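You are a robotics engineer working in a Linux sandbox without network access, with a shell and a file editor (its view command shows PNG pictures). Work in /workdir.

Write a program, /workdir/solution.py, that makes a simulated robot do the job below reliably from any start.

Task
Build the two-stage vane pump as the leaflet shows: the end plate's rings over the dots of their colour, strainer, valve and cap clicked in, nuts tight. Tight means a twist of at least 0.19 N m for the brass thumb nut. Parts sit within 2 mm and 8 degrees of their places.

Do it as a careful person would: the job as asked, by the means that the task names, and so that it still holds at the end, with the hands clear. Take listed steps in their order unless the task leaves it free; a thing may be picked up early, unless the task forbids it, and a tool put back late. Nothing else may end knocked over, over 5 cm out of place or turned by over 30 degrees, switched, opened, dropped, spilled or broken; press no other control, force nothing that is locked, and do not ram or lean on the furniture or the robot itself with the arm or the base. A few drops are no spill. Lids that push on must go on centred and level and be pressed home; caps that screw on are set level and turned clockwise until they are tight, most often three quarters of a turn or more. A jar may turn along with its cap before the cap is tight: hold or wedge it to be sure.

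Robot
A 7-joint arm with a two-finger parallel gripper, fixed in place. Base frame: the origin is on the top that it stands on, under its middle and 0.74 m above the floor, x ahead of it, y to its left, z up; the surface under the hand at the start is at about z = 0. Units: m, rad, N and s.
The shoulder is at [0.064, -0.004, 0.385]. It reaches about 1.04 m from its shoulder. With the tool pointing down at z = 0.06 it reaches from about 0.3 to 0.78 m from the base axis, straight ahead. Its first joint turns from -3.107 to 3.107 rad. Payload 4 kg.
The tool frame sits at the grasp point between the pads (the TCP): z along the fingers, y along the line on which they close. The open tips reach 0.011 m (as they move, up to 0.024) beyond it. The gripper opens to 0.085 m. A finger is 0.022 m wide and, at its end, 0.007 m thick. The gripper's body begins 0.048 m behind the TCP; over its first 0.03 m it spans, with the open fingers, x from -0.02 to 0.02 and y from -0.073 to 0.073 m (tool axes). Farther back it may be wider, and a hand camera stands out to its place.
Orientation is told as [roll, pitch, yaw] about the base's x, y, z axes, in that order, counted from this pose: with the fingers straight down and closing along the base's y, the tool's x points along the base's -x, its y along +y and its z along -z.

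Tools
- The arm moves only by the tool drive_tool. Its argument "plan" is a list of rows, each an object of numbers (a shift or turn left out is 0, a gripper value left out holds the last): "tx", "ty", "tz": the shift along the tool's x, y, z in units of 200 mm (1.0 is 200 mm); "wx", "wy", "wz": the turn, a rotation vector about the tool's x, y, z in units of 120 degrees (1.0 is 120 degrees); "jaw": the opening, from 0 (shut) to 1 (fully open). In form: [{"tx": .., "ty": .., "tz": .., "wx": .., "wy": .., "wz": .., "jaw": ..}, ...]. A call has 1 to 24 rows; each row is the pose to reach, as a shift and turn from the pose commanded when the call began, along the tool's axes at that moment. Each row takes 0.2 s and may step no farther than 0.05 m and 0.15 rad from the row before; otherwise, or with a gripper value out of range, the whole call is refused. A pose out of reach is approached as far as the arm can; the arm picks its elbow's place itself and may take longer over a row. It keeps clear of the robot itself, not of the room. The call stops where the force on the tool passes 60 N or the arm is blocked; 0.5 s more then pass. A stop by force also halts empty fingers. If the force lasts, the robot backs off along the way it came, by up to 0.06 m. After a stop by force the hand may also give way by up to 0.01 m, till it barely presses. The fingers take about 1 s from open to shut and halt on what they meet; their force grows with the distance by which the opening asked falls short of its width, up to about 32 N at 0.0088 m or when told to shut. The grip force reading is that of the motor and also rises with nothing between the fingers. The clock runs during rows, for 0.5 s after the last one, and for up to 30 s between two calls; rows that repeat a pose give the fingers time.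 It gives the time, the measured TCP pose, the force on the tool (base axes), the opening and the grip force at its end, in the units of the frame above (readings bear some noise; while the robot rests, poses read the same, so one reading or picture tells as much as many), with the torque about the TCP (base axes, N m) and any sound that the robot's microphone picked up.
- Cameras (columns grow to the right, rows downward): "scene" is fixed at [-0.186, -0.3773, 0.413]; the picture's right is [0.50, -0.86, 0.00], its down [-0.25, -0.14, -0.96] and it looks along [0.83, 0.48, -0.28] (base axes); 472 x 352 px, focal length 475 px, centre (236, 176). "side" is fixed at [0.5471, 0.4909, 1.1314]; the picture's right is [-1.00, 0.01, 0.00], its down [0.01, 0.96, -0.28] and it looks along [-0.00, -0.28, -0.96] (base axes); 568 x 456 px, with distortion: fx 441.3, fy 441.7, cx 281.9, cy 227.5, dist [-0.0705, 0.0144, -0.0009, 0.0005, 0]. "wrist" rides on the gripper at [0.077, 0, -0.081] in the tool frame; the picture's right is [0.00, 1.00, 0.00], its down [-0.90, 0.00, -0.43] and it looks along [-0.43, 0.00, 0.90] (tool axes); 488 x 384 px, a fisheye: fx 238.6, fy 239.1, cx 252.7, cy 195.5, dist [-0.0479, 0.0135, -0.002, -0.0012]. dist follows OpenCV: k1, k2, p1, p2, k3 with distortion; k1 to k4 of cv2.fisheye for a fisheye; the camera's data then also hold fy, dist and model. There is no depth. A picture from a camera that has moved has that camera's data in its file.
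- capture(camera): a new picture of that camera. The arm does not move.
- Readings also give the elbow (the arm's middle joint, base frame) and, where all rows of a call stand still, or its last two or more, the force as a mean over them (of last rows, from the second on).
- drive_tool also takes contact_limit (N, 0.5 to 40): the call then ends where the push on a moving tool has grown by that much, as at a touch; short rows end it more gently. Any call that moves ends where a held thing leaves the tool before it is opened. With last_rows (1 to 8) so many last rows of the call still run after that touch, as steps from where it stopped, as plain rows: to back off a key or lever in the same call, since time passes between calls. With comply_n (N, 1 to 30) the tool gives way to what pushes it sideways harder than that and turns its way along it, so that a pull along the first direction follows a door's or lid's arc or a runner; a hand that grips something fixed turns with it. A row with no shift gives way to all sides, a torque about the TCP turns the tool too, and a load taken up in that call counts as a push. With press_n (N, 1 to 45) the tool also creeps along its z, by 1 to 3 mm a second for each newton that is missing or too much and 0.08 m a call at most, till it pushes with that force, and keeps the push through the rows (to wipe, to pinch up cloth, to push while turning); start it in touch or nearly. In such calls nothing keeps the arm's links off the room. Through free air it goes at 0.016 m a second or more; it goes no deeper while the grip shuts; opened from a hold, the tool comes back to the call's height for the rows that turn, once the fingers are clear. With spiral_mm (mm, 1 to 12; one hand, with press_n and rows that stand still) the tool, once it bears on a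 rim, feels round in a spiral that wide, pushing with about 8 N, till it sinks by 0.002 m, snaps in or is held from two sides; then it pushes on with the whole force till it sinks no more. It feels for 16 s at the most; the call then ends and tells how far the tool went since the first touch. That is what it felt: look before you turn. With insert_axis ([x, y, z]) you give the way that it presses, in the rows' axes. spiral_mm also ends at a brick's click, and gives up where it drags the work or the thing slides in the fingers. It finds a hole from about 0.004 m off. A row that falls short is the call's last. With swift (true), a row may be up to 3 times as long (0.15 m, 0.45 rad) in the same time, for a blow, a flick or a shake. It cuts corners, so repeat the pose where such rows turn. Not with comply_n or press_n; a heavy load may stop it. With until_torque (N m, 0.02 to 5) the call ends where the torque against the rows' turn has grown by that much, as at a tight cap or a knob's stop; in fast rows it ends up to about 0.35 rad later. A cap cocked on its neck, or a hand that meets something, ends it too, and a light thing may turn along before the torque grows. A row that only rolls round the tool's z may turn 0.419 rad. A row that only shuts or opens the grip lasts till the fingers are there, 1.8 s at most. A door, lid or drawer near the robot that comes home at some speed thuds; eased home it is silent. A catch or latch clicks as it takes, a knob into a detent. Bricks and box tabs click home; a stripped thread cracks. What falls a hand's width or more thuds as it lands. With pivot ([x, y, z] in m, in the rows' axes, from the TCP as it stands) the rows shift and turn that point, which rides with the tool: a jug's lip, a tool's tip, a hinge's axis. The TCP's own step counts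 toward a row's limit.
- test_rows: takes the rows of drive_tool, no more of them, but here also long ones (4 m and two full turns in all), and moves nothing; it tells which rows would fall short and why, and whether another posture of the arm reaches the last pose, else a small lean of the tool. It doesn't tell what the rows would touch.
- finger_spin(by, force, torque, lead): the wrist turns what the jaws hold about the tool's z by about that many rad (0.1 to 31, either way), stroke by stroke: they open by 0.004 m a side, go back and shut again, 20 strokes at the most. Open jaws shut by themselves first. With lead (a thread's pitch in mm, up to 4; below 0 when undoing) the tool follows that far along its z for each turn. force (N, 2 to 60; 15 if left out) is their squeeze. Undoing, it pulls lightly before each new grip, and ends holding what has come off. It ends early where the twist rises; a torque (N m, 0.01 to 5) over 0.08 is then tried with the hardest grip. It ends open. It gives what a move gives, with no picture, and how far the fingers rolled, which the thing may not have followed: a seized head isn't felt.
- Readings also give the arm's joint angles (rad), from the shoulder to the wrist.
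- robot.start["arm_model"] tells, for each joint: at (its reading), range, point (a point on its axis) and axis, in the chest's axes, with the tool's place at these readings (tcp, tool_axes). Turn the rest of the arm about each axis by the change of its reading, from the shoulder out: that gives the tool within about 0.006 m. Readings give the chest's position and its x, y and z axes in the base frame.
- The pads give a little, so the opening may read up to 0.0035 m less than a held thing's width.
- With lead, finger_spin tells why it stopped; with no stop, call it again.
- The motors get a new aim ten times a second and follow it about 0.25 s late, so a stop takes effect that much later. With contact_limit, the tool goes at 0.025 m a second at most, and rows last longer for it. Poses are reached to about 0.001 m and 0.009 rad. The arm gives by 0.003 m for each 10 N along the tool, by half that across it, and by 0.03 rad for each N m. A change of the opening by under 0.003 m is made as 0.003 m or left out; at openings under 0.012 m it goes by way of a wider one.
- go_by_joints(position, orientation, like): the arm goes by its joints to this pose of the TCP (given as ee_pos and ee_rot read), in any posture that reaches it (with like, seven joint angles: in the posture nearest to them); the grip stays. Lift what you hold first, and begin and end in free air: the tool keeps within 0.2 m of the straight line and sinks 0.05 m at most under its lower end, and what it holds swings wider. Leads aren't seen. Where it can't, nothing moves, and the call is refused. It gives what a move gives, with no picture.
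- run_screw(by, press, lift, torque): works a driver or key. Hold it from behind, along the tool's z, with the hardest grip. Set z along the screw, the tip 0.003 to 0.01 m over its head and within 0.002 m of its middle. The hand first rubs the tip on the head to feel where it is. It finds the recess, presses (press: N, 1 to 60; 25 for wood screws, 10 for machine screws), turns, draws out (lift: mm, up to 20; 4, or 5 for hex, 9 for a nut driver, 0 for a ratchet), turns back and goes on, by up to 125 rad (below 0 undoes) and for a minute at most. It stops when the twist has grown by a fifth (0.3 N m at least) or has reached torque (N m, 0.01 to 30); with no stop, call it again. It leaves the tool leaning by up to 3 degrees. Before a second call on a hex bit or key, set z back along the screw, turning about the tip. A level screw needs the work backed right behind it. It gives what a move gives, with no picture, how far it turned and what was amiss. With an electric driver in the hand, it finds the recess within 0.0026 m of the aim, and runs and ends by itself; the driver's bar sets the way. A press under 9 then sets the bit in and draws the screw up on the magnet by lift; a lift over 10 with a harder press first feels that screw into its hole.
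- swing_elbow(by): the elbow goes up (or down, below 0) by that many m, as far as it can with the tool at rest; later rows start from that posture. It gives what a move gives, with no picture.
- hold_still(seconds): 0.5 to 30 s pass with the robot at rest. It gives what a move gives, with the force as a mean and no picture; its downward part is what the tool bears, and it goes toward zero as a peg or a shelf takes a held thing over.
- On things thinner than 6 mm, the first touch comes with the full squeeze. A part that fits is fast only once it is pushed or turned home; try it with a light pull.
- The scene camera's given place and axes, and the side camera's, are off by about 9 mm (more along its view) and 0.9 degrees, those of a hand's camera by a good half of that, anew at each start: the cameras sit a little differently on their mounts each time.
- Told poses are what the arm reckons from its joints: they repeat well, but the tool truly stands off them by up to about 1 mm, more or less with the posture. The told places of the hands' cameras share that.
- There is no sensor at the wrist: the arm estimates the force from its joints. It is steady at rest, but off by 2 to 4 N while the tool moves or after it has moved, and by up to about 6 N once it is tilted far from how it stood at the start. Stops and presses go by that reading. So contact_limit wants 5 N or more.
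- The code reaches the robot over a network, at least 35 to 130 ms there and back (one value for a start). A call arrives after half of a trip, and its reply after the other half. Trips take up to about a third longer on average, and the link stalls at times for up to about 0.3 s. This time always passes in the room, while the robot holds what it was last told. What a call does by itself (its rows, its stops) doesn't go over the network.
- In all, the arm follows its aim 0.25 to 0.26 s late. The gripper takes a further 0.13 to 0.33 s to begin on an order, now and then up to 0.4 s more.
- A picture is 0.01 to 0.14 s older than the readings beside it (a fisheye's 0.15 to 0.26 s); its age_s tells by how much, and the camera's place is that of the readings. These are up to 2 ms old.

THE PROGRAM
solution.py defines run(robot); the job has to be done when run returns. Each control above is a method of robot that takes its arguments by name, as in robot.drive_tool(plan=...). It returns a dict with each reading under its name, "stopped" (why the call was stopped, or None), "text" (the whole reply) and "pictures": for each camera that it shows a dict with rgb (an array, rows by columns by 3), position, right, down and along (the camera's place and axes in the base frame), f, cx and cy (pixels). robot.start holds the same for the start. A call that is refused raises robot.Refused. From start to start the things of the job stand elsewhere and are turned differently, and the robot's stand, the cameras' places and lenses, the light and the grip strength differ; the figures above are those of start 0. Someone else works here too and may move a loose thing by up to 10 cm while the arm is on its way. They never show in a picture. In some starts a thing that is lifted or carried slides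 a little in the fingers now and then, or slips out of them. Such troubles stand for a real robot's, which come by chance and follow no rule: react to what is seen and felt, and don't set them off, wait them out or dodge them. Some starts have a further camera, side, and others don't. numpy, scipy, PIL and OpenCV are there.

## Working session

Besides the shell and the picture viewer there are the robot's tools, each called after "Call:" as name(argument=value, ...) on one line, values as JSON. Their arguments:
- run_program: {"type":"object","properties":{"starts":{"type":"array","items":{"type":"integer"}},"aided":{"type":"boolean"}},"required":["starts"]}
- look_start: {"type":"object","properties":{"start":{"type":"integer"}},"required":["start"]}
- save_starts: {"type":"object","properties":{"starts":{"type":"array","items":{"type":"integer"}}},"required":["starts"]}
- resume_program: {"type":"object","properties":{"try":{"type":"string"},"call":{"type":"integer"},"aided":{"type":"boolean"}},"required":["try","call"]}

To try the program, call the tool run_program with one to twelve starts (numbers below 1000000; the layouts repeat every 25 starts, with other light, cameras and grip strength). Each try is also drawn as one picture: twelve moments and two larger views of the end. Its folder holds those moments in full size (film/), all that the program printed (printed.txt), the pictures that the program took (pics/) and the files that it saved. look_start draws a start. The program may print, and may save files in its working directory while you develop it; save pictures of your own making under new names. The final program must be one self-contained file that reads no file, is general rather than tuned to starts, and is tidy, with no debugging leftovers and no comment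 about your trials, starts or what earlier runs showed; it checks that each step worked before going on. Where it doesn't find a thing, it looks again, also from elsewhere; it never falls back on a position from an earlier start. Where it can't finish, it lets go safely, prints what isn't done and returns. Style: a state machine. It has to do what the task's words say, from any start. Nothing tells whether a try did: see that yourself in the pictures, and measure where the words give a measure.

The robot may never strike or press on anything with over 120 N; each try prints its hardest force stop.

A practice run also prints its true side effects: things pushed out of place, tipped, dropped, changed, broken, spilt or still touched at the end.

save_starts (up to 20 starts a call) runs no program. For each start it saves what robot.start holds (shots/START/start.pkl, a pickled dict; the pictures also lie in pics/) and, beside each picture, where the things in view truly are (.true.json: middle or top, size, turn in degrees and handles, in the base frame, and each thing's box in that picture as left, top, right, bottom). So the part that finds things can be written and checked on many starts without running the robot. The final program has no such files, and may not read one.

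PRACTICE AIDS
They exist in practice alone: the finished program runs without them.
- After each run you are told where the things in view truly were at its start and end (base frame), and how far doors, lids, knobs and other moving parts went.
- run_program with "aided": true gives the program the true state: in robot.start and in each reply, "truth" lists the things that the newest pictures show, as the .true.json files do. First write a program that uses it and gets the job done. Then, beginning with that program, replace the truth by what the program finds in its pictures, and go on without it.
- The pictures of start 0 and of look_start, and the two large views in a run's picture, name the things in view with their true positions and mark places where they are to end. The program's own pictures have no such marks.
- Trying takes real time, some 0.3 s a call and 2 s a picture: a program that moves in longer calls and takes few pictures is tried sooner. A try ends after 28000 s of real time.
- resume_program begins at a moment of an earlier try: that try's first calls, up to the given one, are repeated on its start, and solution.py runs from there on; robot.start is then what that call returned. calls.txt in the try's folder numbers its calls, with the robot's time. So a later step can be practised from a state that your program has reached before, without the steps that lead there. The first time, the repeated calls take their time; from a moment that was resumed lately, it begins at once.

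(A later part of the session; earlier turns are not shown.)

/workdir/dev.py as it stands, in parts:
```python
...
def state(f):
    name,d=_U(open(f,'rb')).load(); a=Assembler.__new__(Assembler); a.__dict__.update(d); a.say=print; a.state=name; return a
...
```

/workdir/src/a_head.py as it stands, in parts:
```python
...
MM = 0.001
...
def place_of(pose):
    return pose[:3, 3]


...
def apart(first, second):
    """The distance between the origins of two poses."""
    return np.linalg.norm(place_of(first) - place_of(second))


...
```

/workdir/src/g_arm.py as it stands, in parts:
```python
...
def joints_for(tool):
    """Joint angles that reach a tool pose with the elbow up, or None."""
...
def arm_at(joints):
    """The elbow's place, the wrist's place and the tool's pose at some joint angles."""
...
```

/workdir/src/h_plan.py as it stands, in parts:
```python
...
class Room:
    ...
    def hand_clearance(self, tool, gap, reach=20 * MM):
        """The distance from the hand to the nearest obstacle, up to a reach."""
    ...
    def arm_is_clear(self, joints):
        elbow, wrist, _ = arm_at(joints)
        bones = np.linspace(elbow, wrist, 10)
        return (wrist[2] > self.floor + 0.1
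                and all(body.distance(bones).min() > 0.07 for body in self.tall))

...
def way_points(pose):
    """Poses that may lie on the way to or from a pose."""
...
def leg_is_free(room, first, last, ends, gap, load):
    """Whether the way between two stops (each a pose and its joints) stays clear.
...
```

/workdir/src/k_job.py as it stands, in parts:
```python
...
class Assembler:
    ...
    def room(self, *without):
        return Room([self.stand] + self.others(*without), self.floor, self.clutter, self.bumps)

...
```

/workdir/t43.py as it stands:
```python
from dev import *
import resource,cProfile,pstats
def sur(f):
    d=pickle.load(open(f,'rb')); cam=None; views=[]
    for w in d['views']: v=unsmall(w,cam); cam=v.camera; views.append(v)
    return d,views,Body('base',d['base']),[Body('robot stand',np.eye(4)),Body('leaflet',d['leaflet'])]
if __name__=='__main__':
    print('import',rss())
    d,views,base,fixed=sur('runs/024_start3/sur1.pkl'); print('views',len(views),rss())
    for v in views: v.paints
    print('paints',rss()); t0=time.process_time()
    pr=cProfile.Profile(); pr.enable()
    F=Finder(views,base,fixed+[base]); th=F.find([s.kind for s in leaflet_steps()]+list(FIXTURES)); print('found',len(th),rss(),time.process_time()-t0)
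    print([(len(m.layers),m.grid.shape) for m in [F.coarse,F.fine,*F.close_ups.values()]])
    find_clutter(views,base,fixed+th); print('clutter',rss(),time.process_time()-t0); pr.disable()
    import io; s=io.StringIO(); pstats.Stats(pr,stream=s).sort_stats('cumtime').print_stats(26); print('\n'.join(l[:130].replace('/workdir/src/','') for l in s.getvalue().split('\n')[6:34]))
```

```bash
cd /workdir; cat src/h_plan.py
```

```text
# ---------------------------------------------------------------------------------------------
# Clearance and routes
# ---------------------------------------------------------------------------------------------

class Room:
    """The obstacles at one moment, as a cloud of points over the bench's top.

    Bumps are tool poses that could not be reached because the hand met something on its way down.
    """

    def __init__(self, bodies, floor, clutter=(), bumps=()):
        self.points = np.vstack([body.skin for body in bodies] + list(clutter))
        self.bodies, self.floor, self.bumps, self.shafts = bodies, floor, bumps, {}
        self.middles = np.array([body.middle for body in bodies])
        self.spans = np.array([body.shape.span for body in bodies])
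        self.tall = [body for body in bodies if body.kind == "leaflet"]

    def distance(self, points, reach=20 * MM):
        """How far each of some points is from the nearest body, up to a reach."""
        centre, least = points.mean(axis=0), np.full(len(points), reach)
        reach += np.linalg.norm(points - centre, axis=1).max()
        near = np.linalg.norm(self.middles - centre, axis=1) < self.spans + reach
        for body in itertools.compress(self.bodies, near):
            least = np.minimum(least, body.distance(points))
        return least

    def around(self, body, reach=20 * MM):
        """The distance from a body to the nearest obstacle, up to a reach."""
        near = np.sum((self.points - body.middle) ** 2, axis=1) < (body.shape.span + reach) ** 2
        return body.distance(self.points[near]).min(initial=reach)

    def hand_clearance(self, tool, gap, reach=20 * MM):
        """The distance from the hand to the nearest obstacle, up to a reach."""
        points = carry(inverse(tool), self.points)
        points[:, 1] = np.abs(points[:, 1])
        least = self.distance(carry(tool, tip_corners(gap)), reach).min()
        for body in hand_bodies(round(gap, 3))[:4]:
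            local = carry(inverse(body.pose), points)
            low = min(block.low for block in body.shape.solids)
            near = (np.all(np.abs(local[:, :2]) < body.shape.half + reach, axis=1)
                    & (local[:, 2] > low - reach) & (local[:, 2] < body.shape.height + reach))
            least = body.shape.distance(local[near]).min(initial=least)
        return min(least, carry(tool, hand_corners(round(gap, 3)))[:, 2].min() - self.floor)

    def arm_is_clear(self, joints):
        elbow, wrist, _ = arm_at(joints)
        bones = np.linspace(elbow, wrist, 10)
        return (wrist[2] > self.floor + 0.1
                and all(body.distance(bones).min() > 0.07 for body in self.tall))

    def is_free(self, tool, gap, margin, load=None):
        """Whether the hand, and a body that it holds (given in the tool frame), are clear."""
        if load and self.around(Body(load.kind, tool @ load.pose), 2 * margin) < margin:
            return False
        return self.hand_clearance(tool, gap, 2 * margin) >= margin

    def allows(self, tool, gap, margin, load=None):
        joints = joints_for(tool)
        return (joints is not None and self.arm_is_clear(joints)
                and self.is_free(tool, gap, margin, load))

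    def has_shaft(self, tool, gaps, height, margin):
        """Whether the hand can go straight up from a pose at each of some openings."""
        if any(apart(tool, bump) < 15 * MM and angle_between(tool, bump) < 22 * DEG for bump in self.bumps):
            return False
        key = (tool.round(4).tobytes(), gaps, height, margin)
        if key not in self.shafts:
            rises = (tip_allowance(margin), height, *np.arange(10 * MM, height, 15 * MM))
            self.shafts[key] = all(self.allows(shift(z=rise) @ tool, gap, margin)
                                   for rise in rises for gap in gaps)
        return self.shafts[key]


def tip_allowance(margin):
    """How much less room than a margin will do under the fingertips."""
    return max(margin - TIP_CLEAR + 0.3 * MM, 0)


def tip_corners(gap):
    return np.array([(x, side * (gap / 2 + thick), tip_reach(gap)) for side in (-1, 1)
                     for x in (-PAD_HALF_WIDTH, PAD_HALF_WIDTH) for thick in (0, 7 * MM)])


@lru_cache(maxsize=None)
def hand_corners(gap):
    return np.vstack([carry(body.pose, raised(block.at + block.half * sign * np.ones((2, 1)),
                                              [block.low, block.high]))
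                      for body in hand_bodies(gap) for block in body.shape.solids
                      for sign in itertools.product((-1, 1), repeat=2)])


def way_points(pose):
    """Poses that may lie on the way to or from a pose."""
    angle = bearing(place_of(pose))
    yield pose @ shift(z=-0.08)
    for height, outwards in ((0.1, 0), (0.14, 0), (0.18, 0), (0.22, 0), (0.28, 0), (0.36, 0),
                             (0.16, 0.06), (0.26, 0.06)):
        if height > pose[2, 3] + 5 * MM:
            high = shift(*outwards * heading(angle), height - pose[2, 3]) @ pose
            yield high
            if pose[2, 2] > -0.97:
                yield tool_pose(place_of(high), np.arctan2(-pose[0, 1], pose[1, 1]) + np.pi)
    for distance, height in ((0.42, 0.3), (0.3, 0.3), (0.36, 0.18)):
        yield tool_pose(around_shoulder(angle, distance, height), angle)


def leg_is_free(room, first, last, ends, gap, load):
    """Whether the way between two stops (each a pose and its joints) stays clear.

    The margin grows with the distance from the stops, and from the ends of the whole route.
    """
    def margin_at(tool, poses, most):
        return min(most, 1 * MM + 0.3 * min(apart(tool, pose) for pose in poses))

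    (start, joints), (end, last_joints) = first, last
    if is_straight(start, end):
        return all(room.allows(pose, gap, margin_at(pose, ends, 6 * MM), load)
                   for pose in between(start, end, 15 * MM))
    count = 4 + int(np.abs(last_joints - joints).max() * 8 + apart(start, end) / (30 * MM))
    for part in spread(count, 1, least=1):
        posture = joints + part * (last_joints - joints)
        tool = arm_at(posture)[2]
        margin = max(margin_at(tool, (start, end), 30 * MM), margin_at(tool, ends, 6 * MM))
        if not (room.arm_is_clear(posture) and room.is_free(tool, gap, margin, load)):
            return False
    return True


def leg_cost(first, last):
    return 0.3 + np.abs(last[1] - first[1]).max() + 3 * apart(first[0], last[0])


def find_route(room, start, joints, goal, gap, load=None):
    """The poses of the shortest clear route from a start to a goal, or None.  Loads are kept low."""
    stops = [(pose, joints_for(pose)) for pose in (goal, *way_points(start), *way_points(goal))]
    if stops[0][1] is None:
        return None
    stops = [stop for stop in stops if stop[1] is not None] + [(start, joints)]
    queue, reached = [(0.0, 0.0, [len(stops) - 1])], set()
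    while queue:
        _, cost, path = heapq.heappop(queue)
        here = stops[path[-1]]
        if path[-1] in reached:
            continue
        if cost and not leg_is_free(room, stops[path[-2]], here, (start, goal), gap, load):
            continue
        if here is stops[0]:
            return [stops[index][0] for index in path[1:]]
        reached.add(path[-1])
        for index, stop in enumerate(stops):
            if index not in reached:
                total = cost + leg_cost(here, stop)
                total += 2 * (not is_straight(here[0], stop[0]) and strays(here[1], stop[1]))
                total += 20 * max(stop[0][2, 3] - max(start[2, 3], goal[2, 3]), 0) * bool(load)
                ahead = leg_cost(stop, stops[0]) if index else 0
                heapq.heappush(queue, (total + ahead, total, path + [index]))
    return None


# ---------------------------------------------------------------------------------------------
# Grasps
# ---------------------------------------------------------------------------------------------

HOVER = 55 * MM            # the hand stands so far over a grasp while it looks
TIP_CLEAR = 1.2 * MM       # the fingertips keep so far over what a part rests on
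SPIN_COVER = 0.5           # the least share of its grip zone by which a part is screwed down
LEANS = np.array([0, 10, -10, 17, -17, 25, -25, 30, -30, 38, -38, 45, -45, 52, 60, 65]) * DEG
TURNS = np.arange(24) * 15 * DEG


@dataclass(frozen=True)
class Care:
    """What a grasp has to meet."""
    margin: float       # the room round the hand
    sideways: float     # the most that it leans out of the arm's plane (a sine)
    cover: float        # the least share of the part's grip zone that is between the pads
    skew: float = 0.0   # how far the closing jaws may have to turn a vane

    def suits(self, tool):
        across = heading(bearing(place_of(tool)) + np.pi / 2)
        return abs(tool[:2, 2] @ across) <= self.sideways and joints_for(tool) is not None


CARES = (Care(2.5 * MM, 0.45, 0.25), Care(2.5 * MM, 1.0, 0.25), Care(1 * MM, 1.0, 0.25, 12 * DEG),
         Care(1 * MM, 0.45, 0.05), Care(1 * MM, 1.0, 0.05, 12 * DEG), Care(1 * MM, 1.0, 0.05, 22 * DEG))


@dataclass
class Goal:
    """Where a held part is let go.

    On its way down the part meets its guide when it is a stroke above that pose.  The fingers
    stay above the deck.  The pose may be turned by multiples of the repeat angle (0: by any).
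    """
    pose: np.ndarray
    deck: float
    stroke: float = 0.0
    repeat: float = 0.0
    lean: float = 67 * DEG      # the most that the hand may lean there
    on_pump: bool = False
    spun: bool = False          # the part must lie on the tool's axis


@dataclass
class Transfer:
    """A way to take a part and put it down: hold is the part's pose in the tool frame."""
    source: np.ndarray
    hold: np.ndarray
    width: float
    opening: float
    target: np.ndarray
    goal: Goal


@dataclass
class Drag:
    """A way to draw a stator nearer with the shut fingers in its bore."""
    hook: np.ndarray            # the tool's pose in the bore, relative to the stator's place
    way: np.ndarray


def closings(part, care):
    """The tool yaws at which level jaws fit a part, each with the part's width there."""
    axes, size = part.pose[:3, :3], np.append(2 * part.shape.half, part.shape.height)
    yaws = np.arctan2(axes[1], axes[0])
    if part.kind in ROUND and abs(axes[2, 2]) > 0.85:
        return [(yaws[2 if is_askew(part) else 0] + angle, size[0]) for angle in TURNS]
    if part.kind in ROUND:
        return [(yaws[2] + k * np.pi / 2, size[2 * (k % 2)]) for k in range(4)]
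    skews = (0, care.skew, -care.skew) if care.skew and part.kind in VANES else (0,)
    return [(yaws[k] + angle + skew, size[k])
            for k in range(3) if abs(axes[2, k]) < 0.3 and size[k] < FULL_GAP - 15 * MM
            for angle in (-np.pi / 2, np.pi / 2) for skew in skews]


def grip_zone(kind, endwise):
    """Points of a part that the pads ought to cover."""
    shape = SHAPES[kind]
    half = np.minimum(shape.half, 4 * MM) * (endwise or kind not in ROUND)
    band = np.array(GRIP_BAND[kind]) * MM if kind in GRIP_BAND and not endwise else (0, shape.height)
    heights = np.linspace(*band, 30)
    return np.array(list(itertools.product(*(np.linspace(-h, h, 5) for h in half), heights)))


def holds(room, part, tool, width, target, goal, care):
    """Holds with the tool turned as given, those that cover most of the grip zone first."""
    zone = grip_zone(part.kind, abs(tool[:3, 1] @ part.pose[:3, 2]) > 0.7)
    centred = inverse(moved_to(tool, carry(part.pose, zone.mean(axis=0)))) @ part.pose
    zone, tip = carry(centred, zone), tip_reach(width)
    sides = np.array([0] if goal.spun else [0, -2, 2, -4, 4, -6, 6, -8, 8, -9, 9, -10, 10]) * MM
    depths, least = np.arange(-12, 20, 0.5) * MM, SPIN_COVER if goal.spun else care.cover
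    across = np.abs(zone[:, 0] - sides[:, None]) < PAD_HALF_WIDTH - 1.5 * MM
    bite = depths - zone[:, 2, None]
    along = (bite > (1.5 * MM if part.kind in ROUND else 0)) & (bite < 24 * MM)
    cover = across.astype(float) @ along / len(zone)
    offsets = np.stack(np.broadcast_arrays(sides[:, None], 0.0, depths - tip), -1)
    for pose, level in ((part.pose, part.bottom), (target, goal.deck)):
        corners = carry(pose @ inverse(centred), offsets[:, :, None] + tip_corners(width))
        cover[corners[..., 2].min(axis=2) < level + TIP_CLEAR] = 0
        good = cover > least
        if good.any():
            clear = room.distance(corners[good].reshape(-1, 3) + tip_allowance(care.margin) * UP)
            cover[good] *= clear.reshape(good.sum(), -1).min(axis=1) >= care.margin
    found = []
    for row, side, places in zip(cover, sides, offsets):
        best = row.argmax()
        found += [(row[k] * (1 - 20 * abs(side)), shift(*-places[k]) @ centred)
                  for k in range(best, max(best - 20, -1), -6)
                  if row[k] > max(least, 0.4 * row[best])]
    return [hold for _, hold in sorted(found, key=lambda f: -f[0])[:12]]


def squared(kind, hold):
    """A hold after the closing jaws have turned the part flat against them."""
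    across, middle = hold[1, :3], SHAPES[kind].middle
    flat = across * (1, 1, 0) if kind in ROUND and abs(across[2]) < 0.7 else np.round(across)
    return hold @ shift(*middle) @ turn(*np.cross(flat, across)) @ shift(*-middle)


def turnings(part, goal, reference, care):
    """The ways to turn a part into a goal's attitude about the jaws' line, the easiest first.

    Each is the tool's pose at the part, the part's width, the part and its pose at the goal.
    At the goal the camera is best on the side of the reference yaw.
    """
    found = []
    poses = [part.pose] + ([] if part.kind in ONE_WAY_UP else [flipped(part.kind, part.pose)])
    for (yaw, width), lean in itertools.product(closings(part, care), LEANS):
        tool = tool_pose(part.middle, yaw, lean) @ shift(z=-15 * MM)
        if not care.suits(tool):
            continue
        hold = inverse(tool) @ part.pose
        effort = (0.1 * strain(joints_for(tool))
                  + 3 * np.linalg.norm(turn_of(inverse(hold) @ squared(part.kind, hold))))
        for pose in poses:
            up = tool[:3, :3].T @ pose[:3, :3] @ goal.pose[2, :3]
            last_lean = np.arctan2(up[0], -up[2])
            if abs(up[1]) > 0.3 or abs(last_lean) > goal.lean:
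                continue
            first = tool_pose((0, 0, 0), reference, last_lean) @ inverse(tool) @ pose
            first = yaw_of(first @ inverse(goal.pose))
            for angle in TURNS:
                miss = wrap(first + angle, goal.repeat) if goal.repeat else 0.0
                if abs(miss) <= 7.5 * DEG:
                    cost = (abs(lean) + abs(last_lean) + 0.5 * (lean ** 2 + last_lean ** 2)
                            + 0.5 * abs(wrap(angle, np.pi)) + 0.05 * abs(wrap(angle)) + effort)
                    found.append((cost, tool, width, pose, first + angle - miss))
    middle = carry(goal.pose, part.shape.middle)
    for _, tool, width, pose, spin in sorted(found, key=lambda f: f[0]):
        target = shift(*middle) @ turn(z=spin) @ shift(*-middle) @ goal.pose
        yield tool, width, Body(part.kind, pose), target


def plan_transfer(room, part, goal, reference, care):
    """The easiest grasp that has room at the part, at the goal and between them, or None."""
    blocked, tries = set(), 0
    for tool, width, held, target in turnings(part, goal, reference, care):
        arrival = target @ inverse(held.pose) @ tool
        here, there = tool.tobytes(), (*arrival[:3, :2].round(2).flat, round(tool[2, 0], 2))
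        if here in blocked or there in blocked or not care.suits(arrival):
            continue
        cramped = {here, there}
        for hold in holds(room, held, tool, width, target, goal, care):
            first, last = held.pose @ inverse(hold), target @ inverse(hold)
            opening = next((gap for gap in (width + 18 * MM, width + 8 * MM)
                            if room.has_shaft(first, (gap, width), HOVER, care.margin)), None)
            arrives = room.has_shaft(last, (width + 8 * MM, width), goal.stroke + 30 * MM, care.margin)
            cramped -= {opening and here, arrives and there}
            if opening and arrives:
                first, last = shift(z=HOVER) @ first, shift(z=goal.stroke + 20 * MM) @ last
                if find_route(room, first, joints_for(first), last, width, Body(part.kind, hold)):
                    return Transfer(held.pose, hold, width, opening, target, goal)
                tries += 10
                break
        blocked |= cramped
        tries += not cramped
        if tries > 60:
            break
    return None


def free_spots(room, part, base, count=5):
    """Spots within easy reach where a part can be put down, the best first."""
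    spots = plan_grid((-0.36, -0.16), (0.36, 0.14), 20 * MM).reshape(-1, 2)
    spots = carry(base.pose, raised(spots, 0.0))
    spots[:, 2] = room.floor
    free = cKDTree(room.points[:, :2]).query(spots[:, :2])[0] - part.shape.radius
    reach = np.linalg.norm(spots[:, :2] - SHOULDER[:2], axis=1)
    cost = (4 * np.maximum(0.07 - free, 0) + 2 * np.maximum(np.abs(reach - 0.48) - 0.08, 0)
            + 0.5 * np.linalg.norm(spots - part.middle, axis=1)
            + 0.2 * np.linalg.norm(spots - base.middle, axis=1))
    chosen = []
    for index in np.argsort(cost):
        if (len(chosen) < count and free[index] > 15 * MM
                and all(np.linalg.norm(spots[index] - other) > 50 * MM for other in chosen)):
            chosen.append(spots[index])
    return chosen


def staging_goals(room, part, base, hops):
    """Goals on the bench after which a part can be stood up within so many hops, this included."""
    spots = free_spots(room, part, base)
    if attitude(part) != INVERTED:
        for spot in spots:
            yield Goal(shift(*spot), room.floor)
    if attitude(part) != STANDING and hops > 1:
        for spot, angle in itertools.product(spots, np.array([0, 180, 45, -45, 90, -90]) * DEG):
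            pose = part.pose if attitude(part) == LYING else turn(y=-np.pi / 2)
            pose = turn(z=bearing(spot) + angle - np.arctan2(-pose[1, 2], -pose[0, 2])) @ pose
            yield Goal(resting(part.kind, pose, spot), room.floor, repeat=2 * np.pi)
    if attitude(part) == INVERTED and hops > 2:
        for spot in spots:
            yield Goal(resting(part.kind, turn(x=np.pi), spot), room.floor)


def hooks(room, part, care):
    """The tool's poses, relative to a stator's place, with the shut fingers in its bore."""
    bore, depth = shift(*part.middle[:2], part.bottom), 13 * MM
    low_corner = shift(PAD_HALF_WIDTH, 0, -tip_reach(0.0))
    for angle in np.array([0, 20, -20, 40, -40]) * DEG:
        yaw = bearing(part.middle) + angle
        for lean in LEANS[LEANS >= 0]:
            place = np.append(heading(yaw) * (depth * np.tan(lean) - 12 * MM), part.shape.height - depth)
            hook = tool_pose(place, yaw, lean) @ low_corner
            if lean < 55 * DEG and room.has_shaft(bore @ hook, (0.0,), HOVER, care.margin):
                yield hook
                break


def drags(room, part, care):
    """The ways to draw a stator that stands far off towards the robot, the best first."""
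    if "stator" not in part.kind or attitude(part) != STANDING or is_askew(part):
        return
    away, bore = bearing(part.middle), np.append(part.middle[:2], part.bottom)
    ways = [np.append(-length * heading(away + angle * DEG), 0)
            for length in np.arange(0.03, 0.25, 0.03) for angle in range(-75, 76, 15)]
    ways = sorted((way for way in ways if outreach(bore + way) > 0.62),
                  key=lambda way: outreach(bore + way) + 0.3 * np.linalg.norm(way))
    for hook, way in itertools.product(hooks(room, part, care), ways):
        if all(room.around(Body(part.kind, step @ part.pose)) > 8 * MM
               and room.allows(step @ shift(*bore) @ hook, 0.0, care.margin)
               for step in between(np.eye(4), shift(*way), 10 * MM)):
            yield Drag(hook, way)
```

```bash
cd /workdir; cat lg.sh; cat x_dev.py | head -150; cat dev.py; cat t40.py t43.py t45.py
```

```text
#!/bin/bash
# usage: lg.sh run [from-line] [count] [width]
sed -e 's/stopped in row [0-9]*: the force on the tool changed by as much as was asked; the commanded pose now lies on the row.s line, as far along as the tool got/TOUCH/g' -e 's/; the commanded pose is now the measured one//' -e 's/  */ /g' /workdir/runs/$1*/log.txt | grep -v -e '] route' -e '^\(approach\|grasp\|bring\|insert\|check\|set_down\) ' | tail -n +${2:-1} | head -${3:-70} | cut -c1-${4:-230}
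import pickle,os,time,traceback,json
np.set_printoptions(precision=2,suppress=True,linewidth=200)
MAXCALLS=1500; LEGS=open('legs.txt','w'); LOG=open('log.txt','w'); T0=time.time()
class Counted:
    def __init__(s,robot,n=0): s.r=robot; s.n=n; s.start=robot.start; s.Refused=robot.Refused; s.truth={}; s.all={}; s.last=robot.start; s.cpu=time.process_time(); s.limit=n+MAXCALLS
    def __getattr__(s,k):
        f=getattr(s.r,k)
        def call(**a):
            o=f(**a); s.n+=1
            if k=='go_by_joints': print('   route-leg %.1fs'%(o['clock']-s.last['clock']-(time.process_time()-s.cpu)),np.array(o['joint angles'])-s.last['joint angles'],'miss %.2f'%np.abs(np.array(o['joint angles'])-a['like']).max(),file=LEGS,flush=True)
            if 'joint angles' in o: s.last=o; s.cpu=time.process_time()
            if s.n>s.limit: raise SystemError("call limit")
            if k=='capture' and o.get('truth'): s.truth=o['truth']; s.all.update({(t['name'],tuple(t['centre'])):t for t in s.truth})
            return o
        return call
def _say(self,*a): print(f"   [{self.robot.n} {self.arm.reply['clock']:.0f}s]",*a,file=LOG,flush=True)
def _entering(self,state):
    print(f"{state.__name__} [{self.robot.n} {self.arm.reply['clock']:.0f}s real {time.time()-T0:.0f} cpu {time.process_time():.0f}]",self.steps[0].kind if self.steps else '',file=LOG,flush=True)
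    os.makedirs('st',exist_ok=True); r=self.robot; self.robot=self.arm.robot=None
    pickle.dump((state.__name__,{k:v for k,v in self.__dict__.items() if k not in('cal_views','views','exp')}|{'views':[]}),open(f'st/{r.n}.pkl','wb')); self.robot=self.arm.robot=r
def _extra(self):
    skip=('clock','ee_','ft_','finger_','joint','elbow','chest','mean force')
    return ' | '.join(l for l in self.arm.reply['text'].split('\n') if not l.startswith(skip))
NAMES={'steel spacer':'spacer','inlet strainer':'strainer','exhaust valve':'valve','shaft cap':'cap','brass thumb nut':'nut'}
def true_of(self,p):
    T=[t for t in self.robot.truth or [] if NAMES.get(t['name'],t['name'])==p.kind]
    if not T: return ''
    t=min(T,key=lambda t:np.linalg.norm(p.middle-t['centre'])); return 'true%s tilt %s'%(((t['centre']-p.middle)/MM).round(1),t['tilt'])
def _keep(self,view,name,fit,expected,merit=None):
    p=self.part; F=view.tool if name=='hand' else self.base.pose; e=Body(p.kind,expected)
    self.say(name,p.kind,'sup %.2f n %d'%(fit.support,fit.count),'' if merit is None else 'merit %.2f'%merit,((p.middle-e.middle)@F[:3,:3]/MM).round(1),(turn_of(p.pose@inverse(expected))@F[:3,:3]/DEG).round(1),true_of(self,p))
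    os.makedirs('k',exist_ok=True)
    pickle.dump(dict(view=small(view),part=(p.kind,p.pose),expected=expected,base=self.base.pose,truth=self.robot.truth,others=[(b.kind,b.pose) for b in self.others(p)]),open(f'k/{self.robot.n:04d}_{name}_{p.kind.replace(" ","_")}.pkl','wb'))
def _offset(self):
    e=(self.arm.tool@self.hold); t=self.transfer.target; return ((place_of(e)-place_of(t))@self.base.pose[:3,:3]/MM).round(1)
def _surveyed(self,views):
    want=[s.kind for s in self.steps]+list(FIXTURES)
    for b in self.things: want.remove(b.kind)
    self.say('surveyed',len(views),'missing',want,[f'{b.kind} {b.merit:.2f} {attitude(b)}' for b in self.things if b.merit<0.4 and b.kind!='plate rest' or attitude(b)!=STANDING and b.kind not in('valve','strainer')])
    pickle.dump(dict(views=[small(v) for v in views],base=self.base.pose,leaflet=self.leaflet.pose,built=[(b.kind,b.pose) for b in self.built],things=[(b.kind,b.pose) for b in self.things],clutter=self.clutter[0],truth=list(self.robot.all.values())),open(f'sur{self.surveys}.pkl','wb')); self.robot.all={}
def _negative(self,view):
    if not self.steps: return
    b=Body(self.steps[0].kind,self.seat_of(self.steps[0])); o=self.others(); fit=refine(b,[view],o,doubt=(0.5,0.5,2,0,0,2))
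    self.say('empty',b.kind,'sup %.2f n %d merit %.2f'%(fit.support,fit.count,fit.support*likeness(b,[view],o)))
Assembler.negative=_negative; Assembler.offset=_offset; Assembler.surveyed=_surveyed
def small(view): return dict(image=view.raw,tool=view.tool,gap=view.gap,cam=dict(view.camera.__dict__))
Assembler.say=_say; Assembler.entering=_entering; Assembler.extra=_extra; Assembler.keep=_keep
Shape.__reduce__=lambda s: (shape_named,(next(k for k,v in SHAPES.items() if v is s),))
def shape_named(k): return SHAPES[k]
def run(robot):
    register()
    res=json.load(open('/workdir/resume.json')) if os.path.exists('/workdir/resume.json') else None
    try:
        if res and robot.start['clock']>0:
            name,d=pickle.load(open(f"/workdir/runs/{res[0]}/st/{res[1]}.pkl",'rb'))
            a=Assembler.__new__(Assembler); a.__dict__.update(d); a.robot=a.arm.robot=Counted(robot,res[1])
            if len(res)>2: exec(res[2])
            a.run(getattr(a,res[3] if len(res)>3 else name))
        else:
            a=Assembler(Counted(robot)); a.run()
    except Exception:
        traceback.print_exc(file=LOG); LOG.flush(); print('EXC',traceback.format_exc().strip().split('\n')[-1])

_vinit=View.__init__
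def _vi(self,camera,picture,gap): _vinit(self,camera,picture,gap); self.raw=picture['rgb']
View.__init__=_vi
import glob,pickle,sys,time,importlib
for f in sorted(glob.glob('/workdir/src/[a-w]_*.py')): exec(compile(open(f).read(),f,'exec'))
from sheet import sheet
from tr import truth
def start_camera(d):
    am=d['arm_model']; tool=shift(*d['ee_pos']); tool[:3,:3]=Rotation.from_matrix(np.array(am['tool_axes']).T).as_matrix()
    return Camera(d['pictures']['wrist'],tool)
def draw(view,bodies,scale=3,crop=None,others=True,gamma=0.8):
    im=cv2.resize((255*unpacked(view.image)[...,::-1]**gamma).astype(np.uint8),None,fx=scale,fy=scale,interpolation=cv2.INTER_CUBIC)
    allp=[]
    for b in bodies:
        P,_=view.edge_points(b,[o for o in bodies if o is not b] if others else ())
        if len(P)==0: continue
        uv=(view.project(carry(b.pose,P))+0.5)*scale-0.5; allp.append(uv)
        for u,v in uv: cv2.circle(im,(int(round(u)),int(round(v))),1 if scale>2.5 else 0,(255,0,255),-1)
    if crop is not None:
        c=(view.project(bodies[0].middle)*scale).astype(int); h=int(crop*scale)
        im=np.pad(im,((h,h),(h,h),(0,0))); c=np.clip(c,0,np.array(im.shape[1::-1])-2*h); im=im[c[1]:c[1]+2*h,c[0]:c[0]+2*h]
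    return im
def ortho(view,pose,w,h,res=0.2,z=0):
    X,Y=np.meshgrid(np.arange(-w/2,w/2,res),-np.arange(-h/2,h/2,res))
    P=carry(pose,np.stack([X,Y,X*0+z],-1)*MM); uv=view.project(P).astype('f4')
    return (255*np.clip(cv2.remap(unpacked(view.image),uv,None,cv2.INTER_CUBIC),0,1)[...,::-1]**0.7).astype(np.uint8)
import json
BASES=json.load(open('/workdir/bases.json'))
def load(s,run='007'):
    d=pickle.load(open(f'/workdir/runs/{run}_start{s}/data.pkl','rb')); cam=start_camera(d['start'])
    vs={}
    for x in d['views']:
        v=View(cam,x['pic'],x['gap']); v.name=x['name']; v.joints=x['joints']; vs[x['name']]=v
    tr={}
    for x in d['views']:
        for t in x.get('truth') or []: tr[(t['name'],tuple(t['centre']))]=t
    return cam,vs,list(tr.values())
def dimfit(obs,make,dims,sig,reaches=(3,2,2,1.5,1.5),pose_sig=(3,3,3,1,1,1),others=()):
    """obs: list of [view, pose]; each gets its own pose correction. dims: dict"""
    keys=[k for k in dims if sig.get(k,0)>0]; dims=dict(dims); d0=dict(dims)
    ps=np.array(pose_sig)*np.repeat([MM,DEG],3); acc=np.zeros((len(obs),6))
    for reach in reaches:
        S=make(**dims); Sd=[make(**{**dims,k:dims[k]+1e-3}) for k in keys]
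        J=[];r=[];w=[]
        for i,(v,T) in enumerate(obs):
            eye=carry(inverse(T),v.eye); P,t=S.edges(eye); seen=~S.hides(P,eye); seen[seen]=v.sees(carry(T,P[seen]),others)
            C=inverse(v.pose)@T; px,n=pixels_and_normals(v.camera,C,P[seen],t[seen]); st,g=v.edge_steps(px,n,reach)
            Ji=np.zeros((len(px),len(keys)+6*len(obs)))
            for j,s in enumerate(Sd):
                Q=s.edges(eye)[0]
                if len(Q)==len(P): Ji[:,j]=((v.camera.project(carry(C,Q[seen]))-px)*n).sum(1)*1e3*sig[keys[j]]
            for j in range(6): Ji[:,len(keys)+6*i+j]=((v.camera.project(carry(C@nudge(np.eye(6)[j]*ps[j]*1e-3),P[seen]))-px)*n).sum(1)*1e3
            J.append(Ji);r.append(st);w.append(g)
        J=np.vstack(J);r=np.hstack(r);w=np.hstack(w); x=np.zeros(J.shape[1]); cur=np.r_[[(dims[k]-d0[k])/sig[k] for k in keys],acc.ravel()]
        for c in np.array([.8,.5,.35,.3])*reach:
            W=w/(1+((r-J@x)/c)**2)**2; H=J.T@(J*W[:,None])+np.eye(len(x)); x=np.linalg.solve(H,J.T@(W*r)-cur)
        for j,k in enumerate(keys): dims[k]+=x[j]*sig[k]
        for i,o in enumerate(obs):
            dx=x[len(keys)+6*i:][:6]; acc[i]+=dx; o[1]=o[1]@nudge(dx*ps)
    sup=(w*np.exp(-.5*((r-J@x)/.6)**2)).mean()
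    return dims,sup
MOUNT0=nudge(np.r_[np.array([-3.76,-0.61,-9.2])*MM,np.array([-0.46,0.53,-0.29])*DEG])
def close0(name,cam=None):
    if cam is None:
        cam=start_camera(pickle.load(open('/workdir/shots/0/start.pkl','rb'))); cam.mount=cam.told_mount@MOUNT0
    d=pickle.load(open(f'/workdir/runs/005_start0/{name}.pkl','rb')); v=View(cam,d['pic'],0.085); v.name=name; v.truth=d['truth']; return v
def gridded(im,w,h,res,every=10):
    im=im.copy()
    for k in range(-20,21):
        x=int(round((w/2+k*every)/res)); y=int(round((h/2+k*every)/res))
        if 0<=x<im.shape[1]: im[:6 if k else 14,x]=(0,255,255); im[-6 if k else -14:,x]=(0,255,255)
        if 0<=y<im.shape[0]: im[y,:6 if k else 14]=(0,255,255); im[y,-6 if k else -14:]=(0,255,255)
    return im
def shape_named(k): return SHAPES[k]
class _U(pickle.Unpickler):
    def find_class(s,m,n): return globals()[n] if m=='<run_path>' else super().find_class(m,n)
def state(f):
    name,d=_U(open(f,'rb')).load(); a=Assembler.__new__(Assembler); a.__dict__.update(d); a.say=print; a.state=name; return a
np.set_printoptions(precision=2,suppress=True,linewidth=200)
exec(open('/workdir/x_aid.py').read().split('def _find_base')[0])
def data(s):
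    """calibrated camera, views, base, leaflet, truth bodies from the newest collecting run of a start"""
    f=sorted(glob.glob(f'/workdir/runs/0[1-9][0-9]_start{s}/data.pkl'))[-1]; d=pickle.load(open(f,'rb'))
    cam=Camera.__new__(Camera); cam.__dict__.update(d['cam'])
    def mk(w):
        T=w['tool']@cam.told_mount; v=View(cam,dict(rgb=w['image'],position=T[:3,3],right=T[:3,0],down=T[:3,1],along=T[:3,2]),w['gap']); return v
    if not d.get('recal'):
        B=Body('base',d['base']); calibrate(B,[mk(w) for w in d['cal']+d['sur']]); d['base']=B.pose; d['cam']=cam.__dict__; d['recal']=True
        L=Body('leaflet',d['leaflet']); refine(L,[mk(w) for w in d['sur']],[B],doubt=(5,5,0,0,0,2)); d['leaflet']=L.pose; pickle.dump(d,open(f,'wb'))
    th=[]
    for t in d['truth']:
        b=from_truth(t,d['base'][2,3])
        if b: b.t=t; th.append(b)
    return [mk(w) for w in d['cal']],[mk(w) for w in d['sur']],Body('base',d['base']),Body('leaflet',d['leaflet']),th
def pics(run):
    """the wrist views that a run took"""
    s=int(run.split('start')[1]); out=[]; cam=None
    for f in sorted(glob.glob(f'/workdir/runs/{run}/pics/*_wrist.png')):
        j=json.load(open(f[:-4]+'.json')); j['rgb']=cv2.imread(f)[...,::-1]
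        if cam is None: cam=start_camera(pickle.load(open(f'/workdir/shots/{s}/start.pkl','rb')))
        out.append(View(cam,j,0.0853))
    return out

SETS=[0,1,2,3,4,5,6,8,9,10,11,12,13,14,16,18,20,23]

def unsmall(w,cam=None):
    if cam is None: cam=Camera.__new__(Camera); cam.__dict__.update(w['cam'])
    T=w['tool']@cam.told_mount; return View(cam,dict(rgb=w['image'],position=T[:3,3],right=T[:3,0],down=T[:3,1],along=T[:3,2]),w['gap'])
def kept(f):
    d=pickle.load(open(f,'rb')); return unsmall(d['view']),Body(*d['part']),[Body(*o) for o in d['others']],d['expected']
from dev import *
from t34 import plot
def states(run,name=None):
    for f in sorted(glob.glob(f'runs/{run}/st/*.pkl'),key=lambda f:int(f.split('/')[-1][:-4])):
        a=state(f); a.n=int(f.split('/')[-1][:-4])
        if name is None or a.state==name: yield a
def describe(a,p):
    near=sorted((round(1e3*b.distance(p.skin).min()),b.kind) for b in a.others(p))[:3]
    print(p.kind,'r %.3f'%outreach(p.middle),carry(inverse(a.base.pose),p.middle)/MM,attitude(p),is_askew(p),'bottom %.1f'%(p.bottom/MM),'yaw-bearing %.0f'%(wrap(yaw_of(p.pose)-bearing(p.middle),np.pi)/DEG),near,'clutter %.0f'%(1e3*p.distance(a.clutter[0]).min()))
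if __name__=='__main__':
    a=list(states('024_start16','recover'))[-2]; print(a.n)
    describe(a,a.part); b=list(states('024_start8','recover'))[-2]; describe(b,b.part)
    c=list(states('024_start23','recover'))[-2]; describe(c,c.part)
    sheet([plot(a),plot(b),plot(c)],2,'v/a.png')
from dev import *
import resource,cProfile,pstats
def sur(f):
    d=pickle.load(open(f,'rb')); cam=None; views=[]
    for w in d['views']: v=unsmall(w,cam); cam=v.camera; views.append(v)
    return d,views,Body('base',d['base']),[Body('robot stand',np.eye(4)),Body('leaflet',d['leaflet'])]
if __name__=='__main__':
    print('import',rss())
    d,views,base,fixed=sur('runs/024_start3/sur1.pkl'); print('views',len(views),rss())
    for v in views: v.paints
    print('paints',rss()); t0=time.process_time()
    pr=cProfile.Profile(); pr.enable()
    F=Finder(views,base,fixed+[base]); th=F.find([s.kind for s in leaflet_steps()]+list(FIXTURES)); print('found',len(th),rss(),time.process_time()-t0)
    print([(len(m.layers),m.grid.shape) for m in [F.coarse,F.fine,*F.close_ups.values()]])
    find_clutter(views,base,fixed+th); print('clutter',rss(),time.process_time()-t0); pr.disable()
    import io; s=io.StringIO(); pstats.Stats(pr,stream=s).sort_stats('cumtime').print_stats(26); print('\n'.join(l[:130].replace('/workdir/src/','') for l in s.getvalue().split('\n')[6:34]))
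from t43 import *
def plan_img(d,views,base,clutter,things,z=0,res=1.5):
    xs=np.arange(-0.65,0.65,res*MM); ys=np.arange(-0.4,0.4,res*MM)
    P=carry(base.pose,np.stack([*np.meshgrid(xs,ys[::-1]),np.zeros((len(ys),len(xs)))+z],-1))
    acc=np.zeros((len(ys),len(xs),4),'f4')
    for v in views:
        px=v.project(P); w=(v.eye[2]/np.linalg.norm(P-v.eye,axis=2))**12*(sample(v.usable,px)>0.99)
        acc[...,:3]+=w[...,None]*sample(v.image,px); acc[...,3]+=w
    im=(255*np.clip(acc[...,:3]/(acc[...,3:]+1e-9),0,1)[...,::-1]).astype(np.uint8).copy(); im2=im.copy()
    L=carry(inverse(base.pose),clutter); L=L[np.argsort(L[:,2])]
    for x,y,h in L:
        c=cv2.applyColorMap(np.uint8([[min(255,h/0.15*255)]]),cv2.COLORMAP_JET)[0,0].tolist()
        cv2.circle(im2,(int((x+0.65)/res/MM),int((0.4-y)/res/MM)),2,c,-1)
    return im,im2
if __name__=='__main__':
    d,views,base,fixed=sur(sys.argv[1])
    im,im2=plan_img(d,views,base,d['clutter'],d['things']); cv2.imwrite('v/a.png',np.vstack([im,im2]))
```

```bash
cd /workdir; tail -60 runs/033_start18/log.txt | cut -c1-260; ls runs/033_start18
```

```text
   [329 582s] hover cap sup 0.60 n 189 merit 0.57 [ 0.6  0.1 -0. ] [ 0. -0.  0.] true[-0.3  1.1  0.2] tilt 0
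grasp [329 582s real 724 cpu 114] cap
   [332 588s] gripped 26.9/26.8 36.7 [-0.29 -0.   30.36] [-1.7  0.8  0.8]
bring [334 590s real 727 cpu 114] cap
   [338 596s] hand cap sup 0.48 n 172  [-0.3 -0.4 -0.1] [-0.   0.9  0. ] true[-0.9  0.6 -0.4] tilt 0
insert [338 596s real 730 cpu 114] cap
   [339 597s] settled [-0.4  0.1  9.3] [-1.1  1.4 -0.9]
   [340 599s] down [ 0.  -0.4  1.6] [-1.2  0.6  2.6] stopped in row 3: the force on the tool changed by as much as was asked; the commanded pose now lies on the row's line, as far along as the tool got
click [340 599s real 733 cpu 114] cap
   [342 601s] press [ 0.3 -0.7  0.1] [-4.5, 0.1, 30.8] [-0.9  0.5 11.7] heard: snap
release [342 601s real 740 cpu 114] cap
check [344 604s real 743 cpu 114] cap
   [347 606s] seat cap sup 0.66 n 189 merit 0.35 [0.2 0.4 0.6] [-0.  0. -0.] true[-0.5  0.8 -0.4] tilt 0
   [347 606s] empty valve sup 0.25 n 90 merit 0.12
choose [347 606s real 744 cpu 114] valve
approach [347 606s real 767 cpu 124] valve
   [347 606s] plan valve hold [13.35 -0.   22.45] up [-1.  0. -0.] False 0.035
   [352 626s] shown 1.00
   [352 626s] hover valve sup 0.79 n 136 merit 0.70 [-0.2 -0.3  0. ] [ 0.  -0.   0.5] true[-0.4  0.4  0.6] tilt 90
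grasp [352 626s real 773 cpu 125] valve
   [355 632s] gripped 16.0/16.8 37.1 [13.46 -0.   22.54] [0.  0.9 0.6]
bring [357 634s real 775 cpu 125] valve
   [360 644s] hand valve sup 0.67 n 90  [-0.4 -0.4  0.1] [ 0.  0. -0.] true[-0.1 -0.1  0.3] tilt 90
set_down [360 644s real 780 cpu 125] valve
   [362 647s] set down -0.5937715177884492 [-2.4  0.4  1.5]
choose [364 649s real 782 cpu 125] valve
approach [364 649s real 793 cpu 130] valve
   [364 649s] plan valve hold [-11.56   0.    29.62] up [ 0.87  0.   -0.5 ] False 0.035
   [368 663s] shown 1.00
   [368 663s] hover valve sup 0.75 n 124 merit 0.66 [-0.6  1.7  0. ] [ 0.  -0.   0.7] true[-0.9  0.4 -0.1] tilt 90
grasp [368 663s real 798 cpu 130] valve
   [371 668s] gripped 16.0/16.8 36.9 [-11.39   0.    29.33] [-1.6 -0.4  0.2]
bring [373 670s real 800 cpu 130] valve
   [379 689s] hand valve sup 0.79 n 73  [-1.1 -0.4 -0.4] [-0.   0.6 -0. ] true[-0.3  0.8 -0.6] tilt 1
set_down [379 689s real 817 cpu 133] valve
   [381 692s] set down -0.22570275425607256 [-2.1  3.5  1.5]
choose [383 694s real 820 cpu 133] valve
approach [383 694s real 821 cpu 134] valve
   [383 694s] plan valve hold [ 0.    0.   33.79] up [-0.  0. -1.] True 0.035
   [384 696s] TROUBLE there is no free way 
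recover [384 696s real 824 cpu 136] valve
survey [387 703s real 826 cpu 136] valve
   [387 703s] TROUBLE there is no free way 
recover [387 703s real 830 cpu 137] valve
survey [390 707s real 831 cpu 137] valve
   [390 707s] TROUBLE there is no free way 
recover [390 707s real 834 cpu 138] valve
survey [393 710s real 835 cpu 138] valve
   [393 710s] TROUBLE there is no free way 
recover [393 710s real 838 cpu 139] valve
survey [396 714s real 839 cpu 139] valve
   [396 714s] TROUBLE there is no free way 
recover [396 714s real 841 cpu 140] valve
survey [399 718s real 843 cpu 140] valve
   [399 718s] TROUBLE there is no free way 
recover [399 718s real 846 cpu 141] valve
survey [402 722s real 847 cpu 141] valve
   [402 722s] TROUBLE there is no free way 
recover [402 722s real 848 cpu 142] valve
retreat [405 725s real 849 cpu 142] valve
calls.txt
film
film.png
k
legs.txt
log.txt
pics
printed.txt
solution.py
st
sur1.pkl
```

```bash
cd /workdir; export OMP_NUM_THREADS=1 OPENBLAS_NUM_THREADS=1; cat > t49.py <<'E'
from t40 import *
for n in (379,381,383,384,387,390):
    a=state(f'runs/033_start18/st/{n}.pkl'); arm=a.arm
    print(n,a.state,arm.joints,place_of(arm.tool),arm.tool[:3,2],joints_for(arm.aim),'clear',a.room().hand_clearance(arm.aim,arm.gap)/MM, a.room().arm_is_clear(arm.joints), apart(arm_at(arm.joints)[2],arm.tool))
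a=state(f'runs/033_start18/st/390.pkl'); arm=a.arm
for p in way_points(arm.aim): print(place_of(p),joints_for(p), joints_for(p) is not None and leg_is_free(a.room(),(arm.aim,arm.joints),(p,joints_for(p)),(arm.aim,p),arm.gap,None))
E
python3 t49.py; tail -5 runs/033_start18/legs.txt; grep -h glide runs/033*/legs.txt | awk '{print $2}' | sort | uniq -c
```

```text
379 set_down [-0.72  1.43  0.12  1.03  2.8  -1.73 -0.11] [ 0.37 -0.19  0.04] [-0.43  0.75 -0.5 ] [-0.77  1.43  0.    1.02  2.89 -1.71 -0.18] clear -0.6857440300603659 True 0.0025264826788249537
   route-leg 7.0s [ 0.44  0.07 -0.05  0.27  2.17  0.48  0.46] miss 0.04
   route-leg 4.2s [-0.36  0.23 -0.   -0.65  0.46 -1.21 -0.09] miss 0.05
   route-leg 4.1s [-0.39  0.23 -0.04 -0.65  0.51 -1.16 -0.12] miss 0.06
   route-leg 5.0s [ 0.47 -0.43 -0.11  0.35 -1.39  1.5   0.07] miss 0.03
   route-leg 5.0s [ 0.48 -0.43 -0.09  0.35 -1.4   1.47  0.06] miss 0.05
    178 TrueTraceback (most recent call last):
  File "/workdir/t49.py", line 3, in <module>
    a=state(f'runs/033_start18/st/{n}.pkl'); arm=a.arm
  File "/workdir/dev.py", line 75, in state
    name,d=_U(open(f,'rb')).load(); a=Assembler.__new__(Assembler); a.__dict__.update(d); a.say=print; a.state=name; return a
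              ~~~~^^^^^^^^
FileNotFoundError: [Errno 2] No such file or directory: 'runs/033_start18/st/381.pkl'
```

```bash
cd /workdir; export OMP_NUM_THREADS=1 OPENBLAS_NUM_THREADS=1; sed -i 's/379,381,/379,/' t49.py; python3 t49.py
```

```text
379 set_down [-0.72  1.43  0.12  1.03  2.8  -1.73 -0.11] [ 0.37 -0.19  0.04] [-0.43  0.75 -0.5 ] [-0.77  1.43  0.    1.02  2.89 -1.71 -0.18] clear -0.6857440300603659 True 0.0025264826788249537
383 approach [-0.7   1.4   0.14  1.06  2.79 -1.72 -0.11] [ 0.37 -0.19  0.06] [-0.42  0.75 -0.51] [-0.77  1.4   0.    1.05  2.89 -1.7  -0.18] clear 13.590170751712687 True 0.002136128149222806
384 recover [-0.7   1.4   0.14  1.06  2.79 -1.72 -0.11] [ 0.37 -0.19  0.06] [-0.42  0.75 -0.51] [-0.77  1.4   0.    1.05  2.89 -1.7  -0.18] clear 16.959198579440745 True 0.002278794981392583
387 recover [-0.7   1.18  0.14  1.18  2.8  -1.83 -0.13] [ 0.37 -0.19  0.17] [-0.43  0.75 -0.51] [-0.77  1.18  0.    1.16  2.88 -1.81 -0.21] clear 20.0 True 0.0027033208456611253
390 recover [-0.7   1.16  0.15  1.18  2.8  -1.84 -0.13] [ 0.37 -0.19  0.18] [-0.43  0.75 -0.51] [-0.77  1.16  0.    1.17  2.88 -1.82 -0.21] clear 20.0 True 0.002149111455658329
[ 0.4  -0.25  0.22] None False
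[ 0.37 -0.19  0.22] [-0.77  1.09  0.    1.18  2.88 -1.88 -0.23] True
[ 0.37 -0.19  0.22] [-0.56  0.41  0.    2.04  0.    0.69  2.64] False
[ 0.37 -0.19  0.28] None False
[ 0.37 -0.19  0.28] [-0.56  0.3   0.    1.96  0.    0.89  2.64] False
[ 0.37 -0.19  0.36] None False
[ 0.37 -0.19  0.36] [-0.56  0.19  0.    1.8   0.    1.15  2.64] False
[ 0.42 -0.23  0.26] None False
[ 0.42 -0.23  0.26] [-0.56  0.44  0.    1.8   0.    0.9   2.64] False
[ 0.42 -0.22  0.3 ] [-0.56  0.37  0.    1.76  0.    1.01  0.  ] False
[ 0.31 -0.16  0.3 ] [-0.56  0.12  0.    2.11  0.    0.91  0.  ] False
[ 0.37 -0.19  0.18] [-0.56  0.48  0.    2.11  0.    0.55  0.  ] False
```

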